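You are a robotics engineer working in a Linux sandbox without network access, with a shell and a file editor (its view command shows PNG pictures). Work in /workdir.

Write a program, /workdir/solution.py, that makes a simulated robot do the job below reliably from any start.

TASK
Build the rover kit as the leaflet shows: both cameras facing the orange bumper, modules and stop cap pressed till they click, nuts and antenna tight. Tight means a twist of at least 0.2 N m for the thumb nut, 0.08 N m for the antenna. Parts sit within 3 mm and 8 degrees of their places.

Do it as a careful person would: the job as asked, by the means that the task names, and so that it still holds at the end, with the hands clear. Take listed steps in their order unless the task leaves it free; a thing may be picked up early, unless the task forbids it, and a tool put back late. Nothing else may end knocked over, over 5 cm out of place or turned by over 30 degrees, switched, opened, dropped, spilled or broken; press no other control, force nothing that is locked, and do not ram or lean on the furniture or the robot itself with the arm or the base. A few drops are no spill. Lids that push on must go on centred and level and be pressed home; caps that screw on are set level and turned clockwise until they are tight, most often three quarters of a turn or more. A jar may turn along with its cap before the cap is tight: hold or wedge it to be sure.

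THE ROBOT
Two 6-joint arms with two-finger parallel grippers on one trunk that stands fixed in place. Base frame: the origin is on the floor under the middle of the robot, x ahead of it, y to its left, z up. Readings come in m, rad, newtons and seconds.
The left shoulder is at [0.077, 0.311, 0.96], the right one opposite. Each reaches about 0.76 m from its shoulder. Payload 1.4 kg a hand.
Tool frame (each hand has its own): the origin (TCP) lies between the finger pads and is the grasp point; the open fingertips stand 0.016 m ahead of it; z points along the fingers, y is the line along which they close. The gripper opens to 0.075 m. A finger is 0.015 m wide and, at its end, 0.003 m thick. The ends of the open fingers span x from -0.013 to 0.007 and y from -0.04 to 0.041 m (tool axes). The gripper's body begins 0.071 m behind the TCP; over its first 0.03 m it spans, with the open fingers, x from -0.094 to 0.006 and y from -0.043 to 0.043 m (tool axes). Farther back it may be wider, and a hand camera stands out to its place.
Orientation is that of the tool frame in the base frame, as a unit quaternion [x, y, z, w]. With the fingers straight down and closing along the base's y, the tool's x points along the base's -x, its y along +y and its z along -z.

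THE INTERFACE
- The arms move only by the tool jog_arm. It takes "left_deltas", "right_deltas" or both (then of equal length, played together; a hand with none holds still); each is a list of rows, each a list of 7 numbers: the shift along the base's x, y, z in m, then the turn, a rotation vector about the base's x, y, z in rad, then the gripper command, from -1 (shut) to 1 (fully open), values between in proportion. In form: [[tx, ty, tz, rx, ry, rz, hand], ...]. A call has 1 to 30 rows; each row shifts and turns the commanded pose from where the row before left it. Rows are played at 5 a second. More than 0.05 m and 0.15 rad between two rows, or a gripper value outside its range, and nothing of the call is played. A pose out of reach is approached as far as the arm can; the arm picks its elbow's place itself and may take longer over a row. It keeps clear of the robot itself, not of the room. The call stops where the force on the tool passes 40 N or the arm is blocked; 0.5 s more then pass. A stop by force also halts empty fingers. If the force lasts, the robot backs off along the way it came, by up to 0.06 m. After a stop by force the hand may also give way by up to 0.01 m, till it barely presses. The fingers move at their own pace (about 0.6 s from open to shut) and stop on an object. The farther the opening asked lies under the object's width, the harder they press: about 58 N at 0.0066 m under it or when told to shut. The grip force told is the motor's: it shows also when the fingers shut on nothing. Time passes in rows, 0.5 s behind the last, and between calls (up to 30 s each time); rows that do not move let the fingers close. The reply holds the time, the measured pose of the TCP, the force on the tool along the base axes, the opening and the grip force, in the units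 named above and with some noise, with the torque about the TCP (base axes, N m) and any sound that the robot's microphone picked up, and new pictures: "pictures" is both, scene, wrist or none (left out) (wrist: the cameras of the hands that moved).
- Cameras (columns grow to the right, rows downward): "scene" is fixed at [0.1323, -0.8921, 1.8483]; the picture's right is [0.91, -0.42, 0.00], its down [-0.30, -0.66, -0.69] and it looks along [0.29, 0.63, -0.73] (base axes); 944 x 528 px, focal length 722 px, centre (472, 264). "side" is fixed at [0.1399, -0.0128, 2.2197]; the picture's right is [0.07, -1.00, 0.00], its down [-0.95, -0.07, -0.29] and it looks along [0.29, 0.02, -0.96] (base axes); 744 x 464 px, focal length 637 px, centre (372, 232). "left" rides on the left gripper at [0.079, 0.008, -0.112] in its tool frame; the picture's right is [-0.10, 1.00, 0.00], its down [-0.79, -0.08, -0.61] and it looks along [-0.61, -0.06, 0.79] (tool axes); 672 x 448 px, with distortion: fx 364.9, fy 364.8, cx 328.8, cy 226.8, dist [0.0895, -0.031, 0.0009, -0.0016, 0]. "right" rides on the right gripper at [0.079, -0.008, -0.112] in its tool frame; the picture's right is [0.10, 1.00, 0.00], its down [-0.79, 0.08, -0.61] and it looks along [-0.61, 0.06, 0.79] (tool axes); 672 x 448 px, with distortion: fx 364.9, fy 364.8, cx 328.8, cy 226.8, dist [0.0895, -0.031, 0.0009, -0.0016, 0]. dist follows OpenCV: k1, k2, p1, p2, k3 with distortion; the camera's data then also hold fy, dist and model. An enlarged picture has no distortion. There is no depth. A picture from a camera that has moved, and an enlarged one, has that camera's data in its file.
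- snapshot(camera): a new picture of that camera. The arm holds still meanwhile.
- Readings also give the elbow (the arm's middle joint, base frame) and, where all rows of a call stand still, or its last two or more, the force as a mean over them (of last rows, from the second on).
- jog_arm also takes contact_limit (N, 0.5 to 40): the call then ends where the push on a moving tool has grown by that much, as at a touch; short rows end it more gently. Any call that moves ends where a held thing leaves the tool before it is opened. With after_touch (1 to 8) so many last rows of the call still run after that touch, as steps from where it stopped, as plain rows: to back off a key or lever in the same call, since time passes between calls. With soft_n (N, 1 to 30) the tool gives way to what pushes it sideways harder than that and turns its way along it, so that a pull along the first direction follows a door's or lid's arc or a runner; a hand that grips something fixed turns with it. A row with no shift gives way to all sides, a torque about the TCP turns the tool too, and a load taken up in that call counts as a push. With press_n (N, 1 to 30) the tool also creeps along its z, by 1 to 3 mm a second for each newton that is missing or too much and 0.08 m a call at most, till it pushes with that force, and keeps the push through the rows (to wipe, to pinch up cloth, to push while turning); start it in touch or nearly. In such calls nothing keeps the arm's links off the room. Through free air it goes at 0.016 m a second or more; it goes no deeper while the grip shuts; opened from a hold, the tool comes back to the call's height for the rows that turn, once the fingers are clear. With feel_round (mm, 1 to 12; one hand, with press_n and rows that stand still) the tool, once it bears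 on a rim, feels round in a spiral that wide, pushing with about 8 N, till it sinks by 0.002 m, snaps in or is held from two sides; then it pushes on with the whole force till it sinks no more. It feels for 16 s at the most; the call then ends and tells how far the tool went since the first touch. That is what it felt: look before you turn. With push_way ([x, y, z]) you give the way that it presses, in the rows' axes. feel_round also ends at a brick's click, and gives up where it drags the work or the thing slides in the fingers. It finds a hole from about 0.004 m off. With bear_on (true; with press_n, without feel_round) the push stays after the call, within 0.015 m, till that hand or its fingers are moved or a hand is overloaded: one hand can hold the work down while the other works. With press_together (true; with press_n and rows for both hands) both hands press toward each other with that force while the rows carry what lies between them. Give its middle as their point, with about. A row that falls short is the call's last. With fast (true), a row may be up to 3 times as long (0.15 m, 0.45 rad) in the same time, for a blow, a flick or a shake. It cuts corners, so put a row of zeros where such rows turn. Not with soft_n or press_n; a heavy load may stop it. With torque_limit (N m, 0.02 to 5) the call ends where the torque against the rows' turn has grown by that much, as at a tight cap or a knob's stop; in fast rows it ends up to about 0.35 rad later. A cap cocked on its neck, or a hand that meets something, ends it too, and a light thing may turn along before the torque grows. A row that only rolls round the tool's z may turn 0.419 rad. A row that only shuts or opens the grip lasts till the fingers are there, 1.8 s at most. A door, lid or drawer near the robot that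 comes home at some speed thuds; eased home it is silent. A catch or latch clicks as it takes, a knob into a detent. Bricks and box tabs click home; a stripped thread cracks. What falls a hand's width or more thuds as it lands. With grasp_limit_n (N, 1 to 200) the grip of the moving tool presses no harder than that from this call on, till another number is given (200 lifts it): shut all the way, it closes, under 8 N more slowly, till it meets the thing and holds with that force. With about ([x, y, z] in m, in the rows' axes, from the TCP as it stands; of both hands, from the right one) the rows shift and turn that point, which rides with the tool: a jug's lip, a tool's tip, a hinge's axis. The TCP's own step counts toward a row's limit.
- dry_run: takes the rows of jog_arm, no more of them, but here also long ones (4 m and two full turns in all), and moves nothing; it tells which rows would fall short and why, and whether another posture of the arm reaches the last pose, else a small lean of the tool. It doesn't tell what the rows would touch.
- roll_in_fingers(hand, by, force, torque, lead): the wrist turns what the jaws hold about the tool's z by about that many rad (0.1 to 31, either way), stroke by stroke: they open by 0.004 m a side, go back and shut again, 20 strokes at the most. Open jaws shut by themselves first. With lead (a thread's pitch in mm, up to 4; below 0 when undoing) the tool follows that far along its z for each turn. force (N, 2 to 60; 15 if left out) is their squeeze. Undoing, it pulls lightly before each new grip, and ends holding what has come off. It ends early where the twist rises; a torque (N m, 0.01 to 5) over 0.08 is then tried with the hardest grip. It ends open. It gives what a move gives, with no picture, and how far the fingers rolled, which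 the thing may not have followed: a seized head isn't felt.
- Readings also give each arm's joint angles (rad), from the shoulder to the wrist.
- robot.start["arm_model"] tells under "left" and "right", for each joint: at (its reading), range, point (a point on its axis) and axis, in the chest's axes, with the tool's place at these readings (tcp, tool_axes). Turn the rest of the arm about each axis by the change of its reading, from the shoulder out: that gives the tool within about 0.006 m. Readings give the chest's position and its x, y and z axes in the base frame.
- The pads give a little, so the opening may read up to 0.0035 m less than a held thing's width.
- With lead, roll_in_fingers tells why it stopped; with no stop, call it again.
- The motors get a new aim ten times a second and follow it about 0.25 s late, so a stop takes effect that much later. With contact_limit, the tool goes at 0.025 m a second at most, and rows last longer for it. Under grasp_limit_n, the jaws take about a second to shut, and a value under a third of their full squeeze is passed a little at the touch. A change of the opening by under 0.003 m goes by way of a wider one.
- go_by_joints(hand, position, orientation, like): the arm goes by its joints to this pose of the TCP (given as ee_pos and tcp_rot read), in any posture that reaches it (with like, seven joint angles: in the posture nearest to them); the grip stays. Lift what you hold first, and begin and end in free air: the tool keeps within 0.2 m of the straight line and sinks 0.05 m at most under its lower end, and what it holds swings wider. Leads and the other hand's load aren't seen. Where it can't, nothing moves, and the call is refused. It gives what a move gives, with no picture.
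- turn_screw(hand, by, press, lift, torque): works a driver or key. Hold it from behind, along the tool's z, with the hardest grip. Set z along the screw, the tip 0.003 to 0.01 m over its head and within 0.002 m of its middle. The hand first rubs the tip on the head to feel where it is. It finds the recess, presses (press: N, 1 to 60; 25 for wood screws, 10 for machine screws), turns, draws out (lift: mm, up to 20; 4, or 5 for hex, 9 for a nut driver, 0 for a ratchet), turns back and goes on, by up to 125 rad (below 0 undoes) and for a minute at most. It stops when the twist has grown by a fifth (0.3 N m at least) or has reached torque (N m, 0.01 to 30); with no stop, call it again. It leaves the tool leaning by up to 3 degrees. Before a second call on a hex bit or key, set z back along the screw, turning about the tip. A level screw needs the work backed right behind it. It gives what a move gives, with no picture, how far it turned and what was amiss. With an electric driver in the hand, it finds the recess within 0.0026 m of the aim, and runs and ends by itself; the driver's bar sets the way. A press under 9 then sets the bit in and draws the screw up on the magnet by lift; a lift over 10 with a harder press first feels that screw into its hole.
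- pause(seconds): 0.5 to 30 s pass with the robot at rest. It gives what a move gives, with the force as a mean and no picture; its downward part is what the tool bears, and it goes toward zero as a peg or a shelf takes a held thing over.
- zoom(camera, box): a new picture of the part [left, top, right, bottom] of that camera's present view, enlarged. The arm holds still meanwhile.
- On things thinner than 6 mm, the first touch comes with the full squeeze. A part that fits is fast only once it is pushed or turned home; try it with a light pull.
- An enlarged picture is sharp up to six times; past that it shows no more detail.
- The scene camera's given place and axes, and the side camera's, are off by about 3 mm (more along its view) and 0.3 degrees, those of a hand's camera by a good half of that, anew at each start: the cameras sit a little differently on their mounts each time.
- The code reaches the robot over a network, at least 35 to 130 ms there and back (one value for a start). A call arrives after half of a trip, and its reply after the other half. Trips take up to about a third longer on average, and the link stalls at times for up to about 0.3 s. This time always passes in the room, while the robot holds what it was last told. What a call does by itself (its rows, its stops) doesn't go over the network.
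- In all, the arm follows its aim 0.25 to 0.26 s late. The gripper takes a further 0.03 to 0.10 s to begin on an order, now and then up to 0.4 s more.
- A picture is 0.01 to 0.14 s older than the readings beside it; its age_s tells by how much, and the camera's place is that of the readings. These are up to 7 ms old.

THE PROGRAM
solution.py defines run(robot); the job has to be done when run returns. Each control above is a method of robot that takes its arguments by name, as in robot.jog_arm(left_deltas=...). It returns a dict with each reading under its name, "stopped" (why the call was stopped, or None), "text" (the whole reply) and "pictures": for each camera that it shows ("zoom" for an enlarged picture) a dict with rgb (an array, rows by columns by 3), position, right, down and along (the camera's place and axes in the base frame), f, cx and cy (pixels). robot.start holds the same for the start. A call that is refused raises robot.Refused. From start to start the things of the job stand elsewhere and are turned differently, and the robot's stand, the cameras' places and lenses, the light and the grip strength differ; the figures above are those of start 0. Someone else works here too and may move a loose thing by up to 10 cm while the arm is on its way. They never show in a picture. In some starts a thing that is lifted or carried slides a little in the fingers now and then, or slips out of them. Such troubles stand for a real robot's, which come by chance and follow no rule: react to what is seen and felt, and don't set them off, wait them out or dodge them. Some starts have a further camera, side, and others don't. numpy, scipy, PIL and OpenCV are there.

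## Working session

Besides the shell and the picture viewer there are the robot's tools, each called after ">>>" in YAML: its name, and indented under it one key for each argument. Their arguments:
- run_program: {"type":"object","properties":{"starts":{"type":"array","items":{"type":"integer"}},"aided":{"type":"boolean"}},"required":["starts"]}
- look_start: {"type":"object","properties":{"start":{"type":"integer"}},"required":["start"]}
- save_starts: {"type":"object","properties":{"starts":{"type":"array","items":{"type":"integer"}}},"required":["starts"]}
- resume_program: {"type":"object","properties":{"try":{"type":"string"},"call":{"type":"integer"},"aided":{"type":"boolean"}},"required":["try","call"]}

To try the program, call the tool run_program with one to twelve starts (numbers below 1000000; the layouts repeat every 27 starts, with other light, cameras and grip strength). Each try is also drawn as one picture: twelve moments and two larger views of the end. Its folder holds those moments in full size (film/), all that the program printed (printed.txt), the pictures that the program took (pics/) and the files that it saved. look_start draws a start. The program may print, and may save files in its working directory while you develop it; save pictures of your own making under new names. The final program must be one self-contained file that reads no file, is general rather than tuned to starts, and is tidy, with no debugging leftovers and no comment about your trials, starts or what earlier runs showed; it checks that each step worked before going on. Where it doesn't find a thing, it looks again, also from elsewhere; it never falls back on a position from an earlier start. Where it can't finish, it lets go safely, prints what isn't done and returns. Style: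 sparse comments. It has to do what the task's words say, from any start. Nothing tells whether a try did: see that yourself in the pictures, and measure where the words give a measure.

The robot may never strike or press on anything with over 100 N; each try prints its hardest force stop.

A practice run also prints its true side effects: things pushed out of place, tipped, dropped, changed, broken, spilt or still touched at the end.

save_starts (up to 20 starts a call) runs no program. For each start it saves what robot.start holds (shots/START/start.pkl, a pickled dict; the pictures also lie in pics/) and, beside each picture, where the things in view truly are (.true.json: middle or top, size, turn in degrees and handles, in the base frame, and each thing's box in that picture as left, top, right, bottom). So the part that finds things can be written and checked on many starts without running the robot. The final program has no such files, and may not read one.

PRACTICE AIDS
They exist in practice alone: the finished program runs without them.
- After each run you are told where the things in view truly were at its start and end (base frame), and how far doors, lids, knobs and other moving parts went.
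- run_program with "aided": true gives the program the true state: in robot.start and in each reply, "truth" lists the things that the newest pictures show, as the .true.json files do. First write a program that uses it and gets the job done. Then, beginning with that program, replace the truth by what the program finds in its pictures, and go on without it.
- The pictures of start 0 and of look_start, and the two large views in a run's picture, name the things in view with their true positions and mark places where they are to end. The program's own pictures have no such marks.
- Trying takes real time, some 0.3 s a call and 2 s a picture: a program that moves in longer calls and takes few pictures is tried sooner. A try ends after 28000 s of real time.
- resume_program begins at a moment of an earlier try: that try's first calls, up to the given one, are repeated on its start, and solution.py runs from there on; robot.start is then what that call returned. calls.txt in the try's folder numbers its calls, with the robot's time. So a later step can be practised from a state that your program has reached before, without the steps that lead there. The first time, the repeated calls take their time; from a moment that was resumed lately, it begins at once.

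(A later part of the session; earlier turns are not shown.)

>>> run_program:
  starts: [3,5,12,10,1,4]

```text
start 3: the program ran to its end; ended at 542 s after 385 calls; force stops 0; side effects: none; picture: runs/019_start3/film.png
truly, at the start (base frame, m): rover base middle [0.625, 0.051, 0.82], turned -93.0 degrees; short spacer middle [0.467, 0.232, 0.766], turned -89.0 degrees; long spacer middle [0.47, 0.097, 0.773], turned -89.0 degrees; short spacer middle [0.468, 0.187, 0.766], turned -89.0 degrees; long spacer middle [0.471, 0.052, 0.773], turned -89.0 degrees; short spacer middle [0.469, 0.142, 0.766], turned -89.0 degrees; long spacer middle [0.472, 0.007, 0.773], turned -89.0 degrees; plywood deck middle [0.653, 0.268, 0.764], turned -89.0 degrees; top deck middle [0.665, -0.175, 0.767], turned -87.0 degrees; rover battery middle [0.457, 0.317, 0.753], turned -103.0 degrees; rover computer middle [0.63, 0.423, 0.753], turned -74.0 degrees; camera mast middle [0.475, -0.091, 0.799], turned -89.0 degrees; motor driver middle [0.489, 0.416, 0.752], turned -75.0 degrees; stereo camera middle [0.442, -0.197, 0.753], turned -85.0 degrees; thumb nut middle [0.45, -0.287, 0.748], turned 143.0 degrees; thumb nut middle [0.538, -0.323, 0.748], turned -168.0 degrees
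truly, at the end (base frame, m): rover base middle [0.608, 0.042, 0.82], turned -101.0 degrees; short spacer middle [0.685, 0.027, 0.808], turned -104.0 degrees; long spacer middle [0.47, 0.097, 0.773], turned -88.0 degrees; short spacer middle [0.572, -0.026, 0.808], turned -84.0 degrees; long spacer middle [0.471, 0.052, 0.773], turned -88.0 degrees; short spacer middle [0.601, 0.119, 0.808], turned -87.0 degrees; long spacer middle [0.472, 0.007, 0.773], turned -88.0 degrees; plywood deck middle [0.608, 0.043, 0.834], turned -101.0 degrees; top deck middle [0.665, -0.175, 0.767], turned -87.0 degrees; rover battery middle [0.574, 0.049, 0.803], turned -101.0 degrees; rover computer middle [0.63, 0.423, 0.753], turned -74.0 degrees; camera mast middle [0.475, -0.091, 0.799], turned -88.0 degrees; motor driver middle [0.637, 0.036, 0.803], turned -101.0 degrees; stereo camera middle [0.442, -0.197, 0.753], turned -85.0 degrees; thumb nut middle [0.45, -0.287, 0.748], turned 143.0 degrees; thumb nut middle [0.538, -0.323, 0.748], turned -168.0 degrees
yaw -101 | v342:0.35/142 v343:0.28/154
349/494   confirm plywood deck left False at 615 38 881 yaw -101 | v346:0.10/300 v347:0.20/90 v348:0.15/150 v349:0.20/331
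353/501   confirm plywood deck left False at 615 38 881 yaw -101 | v352:0.18/163 v353:0.08/467
362/506   confirm plywood deck right False at 615 38 881 yaw -101 | v356:0.15/320 v357:0.26/219 v358:0.18/453 v359:0.13/389 v360:0.20/181 v361:0.14/350 v362:0.16/297
364/516   confirm plywood deck left False at 615 38 881 yaw -101 | 
371/518   confirm plywood deck right False at 615 38 881 yaw -101 | v367:0.19/298 v368:0.07/357 v369:0.19/287 v370:0.10/315 v371:0.10/261
374/526   confirm plywood deck left False at 615 38 881 yaw -101 | v374:0.18/282
385/536   confirm plywood deck scene False at 615 38 881 yaw -101 | v380:0.13/407 v381:0.10/302 v382:0.19/335 v383:0.12/467 v384:0.09/407 v385:0.13/379
the plywood deck is not to be seen
385/536 FAILED the plywood deck could not be fitted
385/536 wall {'jog_arm': 436, 'zoom': 487} cpu 218

start 5: the program ran to its end; ended at 472 s after 262 calls; force stops 0; side effects: none; picture: runs/019_start5/film.png
truly, at the start (base frame, m): rover base middle [0.652, 0.033, 0.82], turned -84.0 degrees; short spacer middle [0.454, 0.219, 0.766], turned -85.0 degrees; long spacer middle [0.467, 0.084, 0.773], turned -85.0 degrees; short spacer middle [0.458, 0.174, 0.766], turned -85.0 degrees; long spacer middle [0.471, 0.04, 0.773], turned -85.0 degrees; short spacer middle [0.462, 0.129, 0.766], turned -85.0 degrees; long spacer middle [0.475, -0.005, 0.773], turned -85.0 degrees; plywood deck middle [0.666, 0.253, 0.764], turned -87.0 degrees; top deck middle [0.669, -0.191, 0.767], turned -95.0 degrees; rover battery middle [0.525, 0.328, 0.753], turned -82.0 degrees; rover computer middle [0.736, 0.42, 0.753], turned -112.0 degrees; camera mast middle [0.484, -0.103, 0.799], turned -85.0 degrees; motor driver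 middle [0.521, 0.434, 0.752], turned -79.0 degrees; stereo camera middle [0.443, -0.212, 0.753], turned -101.0 degrees; thumb nut middle [0.478, -0.358, 0.748], turned 164.0 degrees; thumb nut middle [0.53, -0.32, 0.748], turned 173.0 degrees
truly, at the end (base frame, m): rover base middle [0.611, 0.041, 0.82], turned -99.0 degrees; short spacer middle [0.688, 0.029, 0.808], turned -96.0 degrees; long spacer middle [0.466, 0.084, 0.773], turned -85.0 degrees; short spacer middle [0.578, -0.029, 0.808], turned -99.0 degrees; long spacer middle [0.471, 0.039, 0.773], turned -85.0 degrees; short spacer middle [0.6, 0.117, 0.808], turned -80.0 degrees; long spacer middle [0.475, -0.005, 0.773], turned -85.0 degrees; plywood deck middle [0.61, 0.041, 0.834], turned -99.0 degrees; top deck middle [0.669, -0.191, 0.767], turned -95.0 degrees; rover battery middle [0.577, 0.046, 0.803], turned -99.0 degrees; rover computer middle [0.736, 0.42, 0.753], turned -112.0 degrees; camera mast middle [0.484, -0.103, 0.799], turned -85.0 degrees; motor driver middle [0.64, 0.036, 0.803], turned -99.0 degrees; stereo camera middle [0.443, -0.212, 0.753], turned -101.0 degrees; thumb nut middle [0.478, -0.358, 0.748], turned 164.0 degrees; thumb nut middle [0.53, -0.32, 0.748], turned 173.0 degrees
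 False at 417 -236 740 yaw -102 | v237:0.58/224 v237:0.51/131
247/452   confirm stereo camera right False at 417 -236 740 yaw -102 | v240:0.55/73 v240:0.31/211 v241:0.16/188 v241:0.18/113 v242:0.32/190 v242:0.45/128 v243:0.24/227 v243:0.25/134 v244:0.15/170 v244:0.37/132 v245:0.20/193 v245:0.29/107 v246:0.23/228 v246:0.14/132 v247:0.29/14 v247:0.33/19
257/462   confirm stereo camera left False at 417 -236 740 yaw -102 | v250:0.07/110 v250:0.08/65 v251:0.22/57 v251:0.16/98 v252:0.41/110 v252:0.06/54 v253:0.27/141 v253:0.22/203 v254:0.47/239 v254:0.35/218 v255:0.38/154 v255:0.47/118 v256:0.36/247 v256:0.31/315 v257:0.11/121 v257:0.09/153
262/470   confirm stereo camera right True at 806 -49 740 yaw 3 | v260:0.20/219 v260:0.26/120 v261:0.24/117 v261:0.31/78 v262:0.37/221 v262:0.69/292
262/470 PLAN stereo camera 0.10 2.0s
262/470 > DRAG
262/470 > RELAY
the stereo camera is out of reach
262/470 FAILED the stereo camera could not be fitted
262/470 wall {'jog_arm': 448, 'zoom': 236} cpu 215

start 12: the program ran to its end; ended at 2078 s after 943 calls; force stops 0; side effects: none; picture: runs/019_start12/film.png
truly, at the start (base frame, m): rover base middle [0.69, 0.049, 0.82], turned -88.0 degrees; short spacer middle [0.444, 0.203, 0.766], turned -85.0 degrees; long spacer middle [0.455, 0.068, 0.773], turned -85.0 degrees; short spacer middle [0.447, 0.158, 0.766], turned -85.0 degrees; long spacer middle [0.458, 0.024, 0.773], turned -85.0 degrees; short spacer middle [0.451, 0.113, 0.766], turned -85.0 degrees; long spacer middle [0.462, -0.021, 0.773], turned -85.0 degrees; plywood deck middle [0.668, 0.268, 0.764], turned -90.0 degrees; top deck middle [0.675, -0.187, 0.767], turned -91.0 degrees; rover battery middle [0.512, 0.309, 0.753], turned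 -121.0 degrees; rover computer middle [0.617, 0.436, 0.753], turned -100.0 degrees; camera mast middle [0.47, -0.119, 0.799], turned -85.0 degrees; motor driver middle [0.484, 0.415, 0.752], turned -108.0 degrees; stereo camera middle [0.438, -0.25, 0.753], turned -96.0 degrees; thumb nut middle [0.535, -0.381, 0.748], turned 169.0 degrees; thumb nut middle [0.626, -0.385, 0.748], turned -162.0 degrees
truly, at the end (base frame, m): rover base middle [0.591, 0.035, 0.82], turned -57.0 degrees; short spacer middle [0.658, 0.077, 0.808], turned -54.0 degrees; long spacer middle [0.658, 0.077, 0.856], turned -89.0 degrees; short spacer middle [0.613, -0.039, 0.808], turned -56.0 degrees; long spacer middle [0.613, -0.039, 0.856], turned -65.0 degrees; short spacer middle [0.533, 0.085, 0.808], turned -35.0 degrees; long spacer middle [0.533, 0.085, 0.856], turned -73.0 degrees; plywood deck middle [0.591, 0.035, 0.834], turned -57.0 degrees; top deck middle [0.592, 0.035, 0.892], turned -57.0 degrees; rover battery middle [0.562, 0.016, 0.803], turned -57.0 degrees; rover computer middle [0.608, 0.046, 0.844], turned -57.0 degrees; camera mast middle [0.47, -0.118, 0.799], turned -86.0 degrees; motor driver middle [0.617, 0.051, 0.803], turned -58.0 degrees; stereo camera middle [0.537, 0.0, 0.844], turned -57.0 degrees; thumb nut middle [0.657, 0.077, 0.894], turned -152.0 degrees; thumb nut middle [0.613, -0.04, 0.896], turned -127.0 degrees
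se at 623 -32 917 yaw -56 | 
910/2032   confirm nut right False at 623 -32 917 yaw -56 | 
912/2035   confirm nut left False at 623 -32 917 yaw -56 | 
920/2043   confirm nut scene False at 623 -32 917 yaw -56 | v918:0.41/32 v919:0.41/32 v920:0.44/31
the nut is not to be seen
920/2043 > FIND
921/2043   confirm nut scene False at 623 -32 917 yaw -56 | 
923/2050   confirm nut right False at 623 -32 917 yaw -56 | 
925/2052   confirm nut right False at 623 -32 917 yaw -56 | 
927/2056   confirm nut right False at 623 -32 917 yaw -56 | 
929/2059   confirm nut right False at 623 -32 917 yaw -56 | 
931/2063   confirm nut left False at 623 -32 917 yaw -56 | 
933/2066   confirm nut right False at 623 -32 917 yaw -56 | 
935/2068   confirm nut left False at 623 -32 917 yaw -56 | 
943/2077   confirm nut scene False at 623 -32 917 yaw -56 | v941:0.42/32 v942:0.41/32 v943:0.46/30
the nut is not to be seen
943/2077 FAILED the nut could not be fitted
943/2077 wall {'jog_arm': 3441, 'zoom': 380} cpu 346

start 10: the program ran to its end; ended at 573 s after 297 calls; force stops 0; side effects: none; picture: runs/019_start10/film.png
truly, at the start (base frame, m): rover base middle [0.683, 0.042, 0.82], turned -97.0 degrees; short spacer middle [0.458, 0.201, 0.766], turned -84.0 degrees; long spacer middle [0.472, 0.066, 0.773], turned -84.0 degrees; short spacer middle [0.463, 0.156, 0.766], turned -84.0 degrees; long spacer middle [0.477, 0.022, 0.773], turned -84.0 degrees; short spacer middle [0.468, 0.111, 0.766], turned -84.0 degrees; long spacer middle [0.482, -0.023, 0.773], turned -84.0 degrees; plywood deck middle [0.68, 0.272, 0.764], turned -97.0 degrees; top deck middle [0.692, -0.188, 0.767], turned -99.0 degrees; rover battery middle [0.485, 0.292, 0.753], turned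 -119.0 degrees; rover computer middle [0.661, 0.433, 0.753], turned -86.0 degrees; camera mast middle [0.492, -0.121, 0.799], turned -84.0 degrees; motor driver middle [0.439, 0.377, 0.752], turned -93.0 degrees; stereo camera middle [0.465, -0.253, 0.753], turned -62.0 degrees; thumb nut middle [0.443, -0.346, 0.748], turned 147.0 degrees; thumb nut middle [0.534, -0.305, 0.748], turned -159.0 degrees
truly, at the end (base frame, m): rover base middle [0.613, 0.035, 0.82], turned -100.0 degrees; short spacer middle [0.69, 0.022, 0.808], turned -61.0 degrees; long spacer middle [0.472, 0.066, 0.773], turned -84.0 degrees; short spacer middle [0.578, -0.035, 0.808], turned -109.0 degrees; long spacer middle [0.477, 0.021, 0.773], turned -84.0 degrees; short spacer middle [0.604, 0.111, 0.808], turned -114.0 degrees; long spacer middle [0.482, -0.024, 0.773], turned -84.0 degrees; plywood deck middle [0.612, 0.035, 0.834], turned -100.0 degrees; top deck middle [0.692, -0.188, 0.767], turned -99.0 degrees; rover battery middle [0.579, 0.041, 0.803], turned -100.0 degrees; rover computer middle [0.661, 0.433, 0.753], turned -86.0 degrees; camera mast middle [0.492, -0.121, 0.799], turned -84.0 degrees; motor driver middle [0.642, 0.03, 0.803], turned -100.0 degrees; stereo camera middle [0.45, -0.252, 0.753], turned -75.0 degrees; thumb nut middle [0.443, -0.346, 0.748], turned 147.0 degrees; thumb nut middle [0.534, -0.305, 0.748], turned -159.0 degrees
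5 | moved 1.1 3.1 -0.0 0.0 -0.0 32.5
the stereo camera is out of reach
287/546 PLAN stereo camera 0.10 0.9s
287/546 > DRAG
289/556   track v[289] x1 base 0.82/15 rack 0.40/79 stere 0.71/228 | moved 1.6 -6.5 -0.0 0.0 -0.0 0.1
290/558     r move n 3 err -0.1 0.0 1.0 0.0 0.0 0.2 w 25.9
291/560     r move n 3 err -1.9 -0.7 -0.6 -0.1 0.5 -0.2 push [ 0  0 -4] F [0.8, 0.0, 5.2] w 25.9
292/562     r move n 9 err 0.9 8.7 -0.5 1.4 -0.4 0.9 push [-0.6  2.4 -4. ] F [0.3, -0.7, 1.8] w 25.9
293/563     r move n 2 err 0.4 -0.9 0.9 -0.3 0.0 -0.3 push [0 0 0] F [-0.6, -0.2, 0.7] w 25.9
294/565     r move n 6 err 1.8 -0.3 1.5 -0.2 -0.3 -0.3 w 25.9
295/565   track v[295] x3 stere 0.22/228 | moved 0.0 0.0 0.0 0.0 0.0 0.0
295/565 PLAN stereo camera 1.00 right tilt 44 head 72 0.1s
297/573   track v[297] x3 base 0.55/134 stere 0.26/138 | moved 0.0 0.0 0.0 0.0 0.0 0.0
the stereo camera is not where it was
297/573 FAILED the stereo camera could not be fitted
297/573 wall {'jog_arm': 573, 'zoom': 204} cpu 216

start 1: the program ran to its end; ended at 1174 s after 596 calls; force stops 0; side effects: none; picture: runs/019_start1/film.png
truly, at the start (base frame, m): rover base middle [0.623, 0.044, 0.82], turned -94.0 degrees; short spacer middle [0.473, 0.202, 0.766], turned -92.0 degrees; long spacer middle [0.469, 0.067, 0.773], turned -92.0 degrees; short spacer middle [0.472, 0.157, 0.766], turned -92.0 degrees; long spacer middle [0.467, 0.022, 0.773], turned -92.0 degrees; short spacer middle [0.47, 0.112, 0.766], turned -92.0 degrees; long spacer middle [0.466, -0.023, 0.773], turned -92.0 degrees; plywood deck middle [0.668, 0.268, 0.764], turned -90.0 degrees; top deck middle [0.665, -0.2, 0.767], turned -87.0 degrees; rover battery middle [0.5, 0.32, 0.753], turned -89.0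 degrees; rover computer middle [0.654, 0.417, 0.753], turned -97.0 degrees; camera mast middle [0.463, -0.121, 0.799], turned -92.0 degrees; motor driver middle [0.559, 0.427, 0.752], turned -57.0 degrees; stereo camera middle [0.442, -0.217, 0.753], turned -96.0 degrees; thumb nut middle [0.48, -0.311, 0.748], turned -157.0 degrees; thumb nut middle [0.512, -0.365, 0.748], turned 166.0 degrees
truly, at the end (base frame, m): rover base middle [0.603, 0.041, 0.82], turned -52.0 degrees; short spacer middle [0.665, 0.088, 0.808], turned -53.0 degrees; long spacer middle [0.665, 0.089, 0.856], turned -81.0 degrees; short spacer middle [0.631, -0.031, 0.808], turned -57.0 degrees; long spacer middle [0.631, -0.031, 0.856], turned -81.0 degrees; short spacer middle [0.541, 0.086, 0.808], turned -39.0 degrees; long spacer middle [0.541, 0.086, 0.856], turned -77.0 degrees; plywood deck middle [0.603, 0.041, 0.834], turned -53.0 degrees; top deck middle [0.603, 0.04, 0.892], turned -52.0 degrees; rover battery middle [0.576, 0.019, 0.803], turned -52.0 degrees; rover computer middle [0.619, 0.053, 0.844], turned -53.0 degrees; camera mast middle [0.463, -0.121, 0.799], turned -92.0 degrees; motor driver middle [0.627, 0.059, 0.803], turned -53.0 degrees; stereo camera middle [0.553, 0.002, 0.844], turned -53.0 degrees; thumb nut middle [0.48, -0.311, 0.748], turned -157.0 degrees; thumb nut middle [0.512, -0.365, 0.748], turned 166.0 degrees
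.4 1.0 -0.3
586/1140     l grip w 23.5 52.5
587/1150     l move n 28 err -0.1 2.3 -2.8 0.3 0.2 1.1 push [0 0 0] F [-11.3, 2.3, -0.2] w 23.5
589/1153     l grip w 24.4 52.8
590/1163     l move n 28 err 0.4 1.0 -0.1 0.1 0.5 0.8 push [0 0 0] F [-6.9, 1.8, -0.3] w 24.2
592/1165   track v[592] x2 base 0.07/15 top d 0.25/183 nut 0.75/23 | moved 0.3 -0.1 -3.4 -0.2 0.1 -0.1 | off -4.0 3.1 -6.4 0.2 1.1 -0.3
593/1168     l grip w 24.6 52.7
594/1172    >> jog_arm [] stopped in row 10 (left hand): the torque grew by the amount asked; the commanded pose is now the measured one
594/1172     l move n 28 err -0.2 -1.9 3.3 -0.6 -0.8 40.0 push [0 0 0] F [-1.0, -0.1, 0.8] w 24.6
595/1173     l grip w 39.8 0.1
596/1174     l move n 4 err 0.3 -0.3 -1.3 -0.1 -0.2 -0.0 w 39.8
596/1174 PLAN nut 0.10 1.1s
596/1174 > RELAY
the nut is out of reach
596/1174 PLAN nut 0.10 1.8s
596/1174 > RELAY
the nut is out of reach
596/1174 FAILED the nut could not be fitted
596/1174 wall {'jog_arm': 2350, 'zoom': 299} cpu 277

start 4: the program ran to its end; ended at 370 s after 231 calls; force stops 0; side effects: none; picture: runs/019_start4/film.png
truly, at the start (base frame, m): rover base middle [0.638, 0.04, 0.82], turned -91.0 degrees; short spacer middle [0.463, 0.202, 0.766], turned -88.0 degrees; long spacer middle [0.468, 0.067, 0.773], turned -88.0 degrees; short spacer middle [0.465, 0.157, 0.766], turned -88.0 degrees; long spacer middle [0.47, 0.022, 0.773], turned -88.0 degrees; short spacer middle [0.467, 0.112, 0.766], turned -88.0 degrees; long spacer middle [0.472, -0.023, 0.773], turned -88.0 degrees; plywood deck middle [0.633, 0.265, 0.764], turned -90.0 degrees; top deck middle [0.674, -0.203, 0.767], turned -85.0 degrees; rover battery middle [0.473, 0.29, 0.753], turned -102.0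 degrees; rover computer middle [0.706, 0.431, 0.753], turned -103.0 degrees; camera mast middle [0.476, -0.121, 0.799], turned -88.0 degrees; motor driver middle [0.464, 0.419, 0.752], turned -86.0 degrees; stereo camera middle [0.442, -0.261, 0.753], turned -79.0 degrees; thumb nut middle [0.446, -0.357, 0.748], turned -164.0 degrees; thumb nut middle [0.515, -0.353, 0.748], turned 159.0 degrees
truly, at the end (base frame, m): rover base middle [0.607, 0.035, 0.82], turned -100.0 degrees; short spacer middle [0.684, 0.021, 0.808], turned -98.0 degrees; long spacer middle [0.468, 0.067, 0.773], turned -88.0 degrees; short spacer middle [0.573, -0.034, 0.808], turned -101.0 degrees; long spacer middle [0.47, 0.022, 0.773], turned -88.0 degrees; short spacer middle [0.599, 0.111, 0.808], turned -118.0 degrees; long spacer middle [0.472, -0.023, 0.773], turned -88.0 degrees; plywood deck middle [0.607, 0.035, 0.835], turned -100.0 degrees; top deck middle [0.674, -0.203, 0.767], turned -85.0 degrees; rover battery middle [0.574, 0.041, 0.803], turned -100.0 degrees; rover computer middle [0.706, 0.431, 0.753], turned -103.0 degrees; camera mast middle [0.476, -0.121, 0.799], turned -88.0 degrees; motor driver middle [0.637, 0.03, 0.803], turned -101.0 degrees; stereo camera middle [0.545, 0.047, 0.845], turned -100.0 degrees; thumb nut middle [0.446, -0.357, 0.748], turned -164.0 degrees; thumb nut middle [0.515, -0.353, 0.748], turned 159.0 degrees
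0.4 0.2 w 23.6
218/339     r move n 1 err 0.4 0.5 3.2 0.1 -0.1 0.2 w 23.6
219/342     r move n 16 err -1.0 -1.6 -4.1 -0.6 0.2 0.0 push [ 0.   0.  -1.4] F [-4.5, -2.4, -1.1] w 23.6
220/344     r move n 3 err -1.0 -0.4 -0.1 0.0 0.1 -0.2 push [ 0  0 -2] F [-9.5, -5.9, -0.7] w 23.6
221/345     r move n 3 err -1.1 -0.9 -4.3 -0.4 0.3 0.0 push [ 0.   0.  -3.5] F [-10.5, -3.2, 1.8] w 23.6
222/346     r move n 2 err 0.3 1.1 2.0 0.4 -0.1 0.0 push [ 0.   0.  -0.4] F [3.3, 2.3, 1.8] w 23.6
223/347     r grip w 32.5 0.0
224/348     r move n 4 err -0.6 -0.6 -6.2 -0.3 0.5 -0.0 w 32.5
226/348   track v[225, 226] x2 base 0.70/349 stere 0.77/319 | moved 1.2 1.8 5.3 0.4 -0.6 0.1 | off 0.1 0.3 1.2 0.0 -0.3 0.2
226/348 > TAP
no clear way for the arm
227/356 > TAP
no clear way for the arm
228/360 > TAP
no clear way for the arm
229/363 > TAP
no clear way for the arm
230/366 > TAP
no clear way for the arm
231/370 FAILED the stereo camera could not be fitted
231/370 wall {'jog_arm': 383, 'zoom': 169} cpu 128
```

```bash
cd /workdir; ls; ls runs | tail -20; wc -l src/*.py dev/tail.py
```

```text
__pycache__
dev
pics
runs
shots
solution.py
src
start0
013_start0
014_start0
014_start3
014_start7
015_start7
016_start7
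017_start1
017_start10
017_start12
017_start2
018_start0
018_start2
018_start5
018_start8
019_start1
019_start10
019_start12
019_start3
019_start4
019_start5
  359 src/a_geom.py
   81 src/b_models.py
  306 src/c_vision.py
  201 src/d_arm.py
  193 src/e_rig.py
  166 src/f_grips.py
  173 src/g_find.py
  299 src/h_work.py
  116 src/i_job.py
  120 dev/tail.py
 2014 total
```

```bash
cd /workdir; cat src/a_geom.py src/b_models.py
```

```text
"""Builds the rover kit: edge models are fitted to the pictures, and parts are set by sight and by feel."""
import re
from contextlib import suppress
from functools import cached_property, lru_cache

import cv2
import numpy as np
from scipy.sparse.csgraph import dijkstra
from scipy.spatial import ConvexHull
from scipy.spatial.distance import cdist
from scipy.spatial.transform import Rotation

MM = 0.001
DEG = np.pi / 180
UP = np.array([0.0, 0.0, 1.0])
BENCH = 0.74


# ---------------------------------------------------------------- poses

def turn(v):
    x, y, z = v
    a = np.sqrt(x * x + y * y + z * z)
    K = np.array([[0, -z, y], [z, 0, -x], [-y, x, 0]])
    if a < 1e-9:
        return np.eye(3) + K
    return np.eye(3) + np.sin(a) / a * K + (1 - np.cos(a)) / a ** 2 * K @ K


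def rotvec(R):
    return Rotation.from_matrix(R).as_rotvec()


def pose(p=(0, 0, 0), R=None):
    T = np.eye(4)
    T[:3, 3] = p
    if R is not None:
        T[:3, :3] = R
    return T


def flat(x, y, z, yaw=0.0):
    return pose((x, y, z), turn((0, 0, yaw)))


def inv(T):
    return pose(-T[:3, :3].T @ T[:3, 3], T[:3, :3].T)


def twist(d):
    return pose(d[:3], turn(d[3:]))


def untwist(T):
    return np.r_[T[:3, 3], rotvec(T[:3, :3])]


def apply(T, P):
    return np.asarray(P) @ T[:3, :3].T + T[:3, 3]


def shifted(T, d):
    return pose(T[:3, 3] + d, T[:3, :3])


def swung(T, centre, v):
    """T turned by the rotation vector v about a point."""
    return pose(centre, turn(v)) @ pose(-np.asarray(centre)) @ T


def between(A, B, s):
    return pose(A[:3, 3] + s * (B[:3, 3] - A[:3, 3]), turn(s * rotvec(B[:3, :3] @ A[:3, :3].T)) @ A[:3, :3])


def yaw_of(T):
    return np.arctan2(T[1, 0] - T[0, 1], T[0, 0] + T[1, 1])


def lean_of(T):
    return np.arccos(np.clip(T[2, 2], -1, 1))


def wrap(a, period=2 * np.pi):
    return (a + period / 2) % period - period / 2


def unit(v):
    return v / np.maximum(np.linalg.norm(v, axis=-1, keepdims=True), 1e-12)


def spread(side, up, lean, yaw):
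    """Standard deviations of a pose, from mm and degrees."""
    return np.array([side * MM, side * MM, up * MM, lean * DEG, lean * DEG, yaw * DEG])


def adjoint(T):
    A = np.zeros((6, 6))
    A[:3, :3] = A[3:, 3:] = T[:3, :3]
    A[:3, 3:] = np.cross(T[:3, 3], T[:3, :3].T).T
    return A


class Frame:
    def __init__(self, local=None, parent=None):
        self.local = np.eye(4) if local is None else local
        self.parent = parent
        self.gain = np.eye(6)

    @property
    def T(self):
        return self.local if self.parent is None else self.parent.T @ self.local

    def chain(self):
        return [self] + (self.parent.chain() if self.parent else [])

    def put(self, T):
        self.local = T if self.parent is None else inv(self.parent.T) @ T

    def nudge(self, d):
        self.local = self.local @ twist(d)


class Body(Frame):
    def __init__(self, name, model, local=None, parent=None):
        super().__init__(local, parent)
        self.name, self.model = name, model


class Belief:
    """One joint Gaussian over the errors of all frames: cameras, arms and parts."""

    def __init__(self):
        self.frames, self.P = [], np.zeros((0, 0))

    def at(self, frame):
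        if frame not in self.frames:
            self.frames.append(frame)
            self.P = np.pad(self.P, (0, 6))
        i = 6 * self.frames.index(frame)
        return slice(i, i + 6)

    def loosen(self, frame, sigma, keep=1.0, axes=None):
        s = self.at(frame)
        self.P[s] *= keep
        self.P[:, s] *= keep
        self.widen([frame], np.diag(sigma) if axes is None else adjoint(inv(frame.T) @ axes) * sigma)

    def widen(self, frames, A):
        """Adds independent errors; each column tells how one of them moves the frames."""
        s = np.r_[tuple(self.at(f) for f in frames)]
        self.P[np.ix_(s, s)] += A @ A.T

    def relative(self, frame, other):
        """Maps the errors of all frames to that of one frame as seen from another."""
        A, back = np.zeros((6, len(self.P))), inv(frame.T)
        for sign, end in ((1, frame), (-1, other)):
            for f in end.chain() if end else []:
                if f in self.frames:
                    A[:, self.at(f)] += sign * adjoint(back @ f.T) @ f.gain
        return A

    def doubt(self, frame, other):
        A = self.relative(frame, other)
        return np.sqrt(np.maximum(np.diag(A @ self.P @ A.T), 0))

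    def attach(self, frame, parent):
        s, A, T = self.at(frame), self.relative(frame, parent), frame.T
        self.P[s] = A @ self.P
        self.P[:, s] = self.P @ A.T
        frame.parent = parent
        frame.put(T)

    def nudge(self, step):
        for frame, d in zip(self.frames, step.reshape(-1, 6)):
            frame.nudge(d)

    def know(self, frame, local, sigma):
        """Takes in that the frame has this place on its parent, within sigma along its own axes."""
        s = self.at(frame)
        K = self.P[:, s] @ np.linalg.inv(self.P[s, s] + np.diag(sigma ** 2))
        self.nudge(K @ untwist(inv(frame.local) @ local))
        self.P = self.P - K @ self.P[s]
        self.P = (self.P + self.P.T) / 2

    def save(self):
        return self.P.copy(), [(f, dict(vars(f))) for f in self.frames]

    def restore(self, saved):
        self.P, self.frames = saved[0].copy(), [f for f, _ in saved[1]]
        for f, state in saved[1]:
            vars(f).update(state)


# ---------------------------------------------------------------- models (given in mm)

class Solid:
    def __init__(self, corners, colour):
        self.corners = np.asarray(corners, float) * MM
        hull = ConvexHull(self.corners)
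        self.planes = hull.equations[np.unique(hull.equations.round(6), axis=0, return_index=True)[1]]
        self.rims = [np.delete(face, k) for i, face in enumerate(hull.simplices) for k, j in enumerate(hull.neighbors[i])
                     if i < j and hull.equations[i, :3] @ hull.equations[j, :3] < 0.9999]
        self.middle = (self.corners.min(0) + self.corners.max(0)) / 2
        self.radius = np.linalg.norm(self.corners - self.middle, axis=1).max()
        self.tone = np.full(3, np.nan) if colour is None else tone_of(np.array(colour, np.float32))


def tone_of(rgb):
    return np.log(rgb.astype(np.float32) + 14)


class Model:
    """Convex solids that hide things, with the edges that a camera may see."""

    def __init__(self):
        self.solids, self.cones = [], []
        self.points, self.ways = np.zeros((0, 3)), np.zeros((0, 3))

    def hull(self, corners, colour):
        self.solids.append(Solid(corners, colour))
        self.corners = np.vstack([s.corners for s in self.solids])
        self.middle = (self.corners.min(0) + self.corners.max(0)) / 2
        self.radius = np.linalg.norm(self.corners - self.middle, axis=1).max()
        return self

    @cached_property
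    def skin(self):
        """Points along the edges of the solids."""
        lines = [s.corners[pair] for s in self.solids for pair in s.rims]
        points = np.vstack([np.linspace(a, b, int(np.linalg.norm(b - a) / (3.5 * MM)) + 2) for a, b in lines])
        return points[np.unique(np.round(points / (2.5 * MM)), axis=0, return_index=True)[1]]

    def distance(self, points, most):
        points = points[np.all((points > self.corners.min(0) - most) & (points < self.corners.max(0) + most), 1)]
        for s in self.solids if len(points) else []:
            near = points[((points - s.middle) ** 2).sum(1) < (s.radius + max(most, 0)) ** 2]
            if len(near):
                most = min(most, (near @ s.planes[:, :3].T + s.planes[:, 3]).max(1).min())
        return most

    def edge(self, points, ways):
        self.points = np.vstack([self.points, points * MM])
        self.ways = np.vstack([self.ways, unit(ways)])

    def line(self, a, b):
        a, b = np.array(a, float), np.array(b, float)
        n = max(1, int(np.linalg.norm(b - a) / 2 - 0.3))
        self.edge(a + (np.arange(n)[:, None] + 1) / (n + 1) * (b - a), np.tile(b - a, (n, 1)))

    def loop(self, corners):
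        for a, b in zip(corners, corners[1:] + corners[:1]):
            self.line(a, b)

    def arc(self, x, y, z, r, start=0, end=360):
        n = max(16, int(r * (end - start) * DEG / 2))
        a = (start + (np.arange(n) + 0.5) / n * (end - start)) * DEG
        c, s = np.cos(a), np.sin(a)
        self.edge(np.c_[x + r * c, y + r * s, z + 0 * a], np.c_[-s, c, 0 * a])

    def lens(self, x, y, z, r):
        a = np.linspace(0, 2 * np.pi, max(16, int(np.pi * r)), endpoint=False)
        self.edge(np.c_[x + r * np.cos(a), y + 0 * a, z + r * np.sin(a)], np.c_[-np.sin(a), 0 * a, np.cos(a)])

    def prism(self, outline, low, high, colour, edges='lhs'):
        for mark, z in (('l', low), ('h', high)):
            if mark in edges:
                self.loop([(x, y, z) for x, y in outline])
        if 's' in edges:
            for x, y in outline:
                self.line((x, y, low), (x, y, high))
        return self.hull([(x, y, z) for x, y in outline for z in (low, high)], colour)

    def box(self, x, y, long, wide, low, high, colour, edges='lhs'):
        return self.prism(oblong(x, y, long, wide), low, high, colour, edges)

    def tray(self, x, y, long, wide, wall, low, high, colour):
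        for s in (-1, 1):
            self.box(x + s * (long - wall) / 2, y, wall, wide, low, high, colour, '')
            self.box(x, y + s * (wide - wall) / 2, long, wall, low, high, colour, '')
        for less in (0, 2 * wall):
            for z in (low, high):
                self.loop([(a, b, z) for a, b in oblong(x, y, long - less, wide - less)])
        for a, b in oblong(x, y, long, wide):
            self.line((a, b, low), (a, b, high))
        return self

    def drum(self, x, y, r, low, high, colour, edges='lhs', top=None):
        top = r if top is None else top
        a = np.arange(0, 2 * np.pi, np.pi / (24 if r > 40 else 10))
        for mark, z, radius in (('l', low, r), ('h', high, top)):
            if mark in edges:
                self.arc(x, y, z, radius)
        if 's' in edges:
            self.cones.append(np.array([x, y, r, top, low, high]) * MM)
        return self.hull(np.vstack([np.c_[x + k * np.cos(a), y + k * np.sin(a), z + 0 * a]
                                    for k, z in ((r, low), (top, high))]), colour)

    def outline(self, eye):
        """Edge points and directions, with the silhouettes of round solids as seen from eye."""
        points, ways = [self.points], [self.ways]
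        for x, y, r, top, low, high in self.cones:
            n = max(1, int((high - low) / (2 * MM) - 0.3))
            s = (np.arange(n) + 1) / (n + 1)
            at_eye = r + (top - r) * (eye[2] - low) / (high - low)
            c = at_eye / max(np.hypot(eye[0] - x, eye[1] - y), 1e-9)
            if abs(c) < 1:
                for side in (-1, 1):
                    a = np.arctan2(eye[1] - y, eye[0] - x) + side * np.arccos(c)
                    A = np.array([x + r * np.cos(a), y + r * np.sin(a), low])
                    B = np.array([x + top * np.cos(a), y + top * np.sin(a), high])
                    points.append(A + s[:, None] * (B - A))
                    ways.append(np.tile(unit(B - A), (n, 1)))
        return np.vstack(points), np.vstack(ways)


def oblong(x, y, long, wide):
    return [(x + a * long / 2, y + b * wide / 2) for a, b in ((-1, -1), (1, -1), (1, 1), (-1, 1))]


def cast(bodies, eye, rays, inset=0.0):
    """Distance to the first solid along each ray, its tone and its number (-1: none)."""
    depth = np.full(len(rays), np.inf)
    tone = np.full((len(rays), 3), np.nan)
    which = np.full(len(rays), -1)
    for b, body in enumerate(bodies):
        T = body.T
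        o, local = (eye - T[:3, 3]) @ T[:3, :3], rays @ T[:3, :3]
        m = body.model.middle - o
        if not np.any(m @ m - (local @ m) ** 2 < body.model.radius ** 2):
            continue
        for s, solid in enumerate(body.model.solids):
            m = solid.middle - o
            k = np.flatnonzero(m @ m - (local @ m) ** 2 < solid.radius ** 2)
            if not len(k):
                continue
            rate = local[k] @ solid.planes[:, :3].T
            rate[np.abs(rate) < 1e-12] = 1e-12
            t = -(solid.planes[:, :3] @ o + solid.planes[:, 3] + inset) / rate
            enter, leave = np.where(rate < 0, t, -np.inf).max(1), np.where(rate > 0, t, np.inf).min(1)
            hit = (enter < leave) & (enter > 0) & (enter < depth[k])
            k = k[hit]
            depth[k], tone[k], which[k] = enter[hit], solid.tone, 100 * b + s
    return depth, tone, which


def clearance(movers, others, most=0.02):
    """The least distance between two sets of bodies, up to most."""
    others = [(b.model, b.T) for b in others]
    for body in movers:
        a, back = body.model, inv(body.T)
        for b, T in others:
            T = back @ T
            if np.linalg.norm(apply(T, b.middle) - a.middle) < a.radius + b.radius + most:
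                most = b.distance(apply(inv(T), a.skin), most)
                if b.radius < 0.25:
                    most = a.distance(apply(T, b.skin), most)
    return most


BLACK, SLATE, WOOD, GREEN = (44, 46, 42), (81, 86, 81), (166, 140, 87), (140, 155, 125)
BRASS, ORANGE, BLUE, RED = (135, 105, 28), (175, 95, 30), (38, 68, 125), (155, 47, 38)
YELLOW, LEAF, WHITE, FINGER = (185, 160, 33), (52, 110, 63), (185, 190, 172), (52, 53, 47)
SILVER = (150, 154, 139)

POSTS = ((-74, -22), (74, -22), (0, 78))
POST_TOP = 160
MASS = {'driver': 0.035, 'battery': 0.105, 'short spacer': 0.012, 'plywood deck': 0.135, 'stereo camera': 0.075, 'computer': 0.08,
        'long spacer': 0.02, 'top deck': 0.17, 'nut': 0.03, 'stop cap': 0.01, 'lidar': 0.08, 'antenna': 0.015, 'mast': 0.03}


def base_model():
    m = Model().drum(0, 0, 97.5, 16.4, 48.3, BLACK).tray(0, -35, 77, 45.4, 2.9, 48.3, 58.5, BLACK)
    m.box(0, 30, 31.3, 7.4, 48.3, 56.2, BLACK)
    rim = [(100.5 * np.cos(a), 100.5 * np.sin(a)) for a in np.linspace(-152, -28, 13) * DEG]
    m.prism(rim, 20.1, 40.5, ORANGE, '')
    for z in (20.1, 40.5):
        m.arc(0, 0, z, 100.5, -152, -28)
    for x, y in rim[::12]:
        m.line((x, y, 20.1), (x, y, 40.5))
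    for x, y in POSTS:
        m.drum(x, y, 3.93, 48.3, 144, None, 's').drum(x, y, 3.8, 144, 157.5, None, 's')
        m.drum(x, y, 3.8, 157.5, POST_TOP, None, 'h', 2.5)
    return m


def deck_model(colour):
    m = Model().prism([(99.9 * np.cos(a), 99.9 * np.sin(a)) for a in (np.arange(8) + 0.5) * np.pi / 4], 0.1, 4.7, colour, 'lh')
    for x, y in POSTS:
        m.arc(x, y, 4.7, 4.6)
    return m


def kit_models():
    ply = deck_model(WOOD).tray(0, 20, 84, 58, 2.9, 4.7, 16.7, BLACK).box(0, -63.8, 23.4, 7.6, 4.7, 11.6, BLACK)
    top = deck_model(SLATE).drum(0, -40, 13.8, 4.7, 15.7, BLACK).drum(0, 26, 6.9, 4.7, 12, BLACK)
    top.tray(-46, 40, 21.5, 21.5, 2.9, 4.7, 22.4, BLACK)
    top.drum(46, 40, 4.8, 4.7, 8.4, BRASS).drum(46, 40, 2.35, 8.4, 16, BRASS, 'hs')
    short, long = Model().drum(0, 0, 8.85, 0, 36, BLUE), Model().drum(0, 0, 8.85, 0, 50, None)
    short.arc(0, 0, 36, 4.3)
    long.arc(0, 0, 50, 4.3)
    nut = Model().drum(0, 0, 7.75, 0, 5.6, BRASS, 'ls').drum(0, 0, 12.6, 5.6, 16, BRASS)
    nut.arc(0, 0, 16, 3.9)
    stereo = Model().box(0, 0, 87.4, 23.4, 0.3, 25.7, SILVER).box(0, -12, 82, 0.6, 3.8, 22.2, BLACK, '')
    stereo.loop([(x, -12.3, z) for x, z in oblong(0, 13, 82, 18.4)])
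    for x, r in ((-29.2, 6), (0, 3.3), (29.2, 6)):
        stereo.lens(x, -12.7, 13, r)
    mast = Model().box(0, 0, 13.4, 13.4, 0, 83, None, 'ls').box(0, 0, 39.4, 21.5, 83, 100.5, WHITE)
    mast.lens(0, -11.5, 91.5, 6.5)
    antenna = Model().drum(0, 0, 8.2, 0, 10.6, BRASS).drum(0, 0, 8.2, 10.6, 34, BLACK, 's')
    antenna.drum(0, 0, 8.2, 34, 39.5, BLACK, 's', 4.9).drum(0, 0, 4.9, 39.5, 87.5, BLACK, 'hs', 3.7)
    lidar = Model().drum(0, 0, 26.7, 0, 20, BLACK).drum(0, 0, 23.8, 20, 29.7, BLACK, 's').drum(0, 0, 25.2, 29.7, 36.1, BLUE)
    return {
        'base': base_model(), 'plywood deck': ply, 'top deck': top, 'short spacer': short, 'long spacer': long,
        'nut': nut, 'stereo camera': stereo, 'mast': mast, 'antenna': antenna, 'lidar': lidar,
        'battery': Model().box(0, 0, 68, 36, 1, 25, YELLOW),
        'computer': Model().box(0, 0, 74.2, 48.2, 0.9, 25.1, LEAF),
        'driver': Model().box(0, 0, 49.4, 33.4, 0.3, 15.5, RED).box(0, 0, 26, 22, 15.5, 25, None, ''),
        'stop cap': Model().drum(0, 0, 10.6, 0, 11.8, YELLOW, 'ls').drum(0, 0, 14.6, 11.8, 20.5, RED, 'ls')
        .drum(0, 0, 14.6, 20.5, 22, RED, '', 10).drum(0, 0, 10, 22, 23, RED, '', 2),
        'rack': Model().box(0, 0, 374.3, 51.6, 0, 8, WOOD).tray(161.5, 0, 20.5, 20.5, 3, 8, 22.5, WOOD),
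        'bars': Model().box(-45, 0, 9, 118, 0, 16, None, '').box(45, 0, 9, 118, 0, 16, None, ''),
    }


@lru_cache(None)
def gripper_model(opening, tips=True):
    m = Model()
    for s in (-1, 1):
        def at(x, y, z):
            return x, s * (opening / MM / 2 + y), z
        waist = [at(x, y, -12) for x in (7, -31) for y in (1, 7)]
        root = [at(x, y, -42) for x in (7, -60) for y in (2.3, 19.5)]
        if tips:
            m.hull([at(x, y, 16.5) for x in (7, -6) for y in (0, 3)] + waist, FINGER)
        m.hull(waist + root, FINGER)
        m.hull(root + [at(x, y, z) for x in (7, -94) for y in (3, 27) for z in (-54, -72)], FINGER)
    m.box(-44, 0, 102, 87, -87, -64, FINGER, '').drum(-44, 0, 29, -215, -87, FINGER, '')
    return m.box(30, 0, 100, 26, -130, -120, FINGER, '').box(91, 0, 22, 40, -139, -114, FINGER, '')
```

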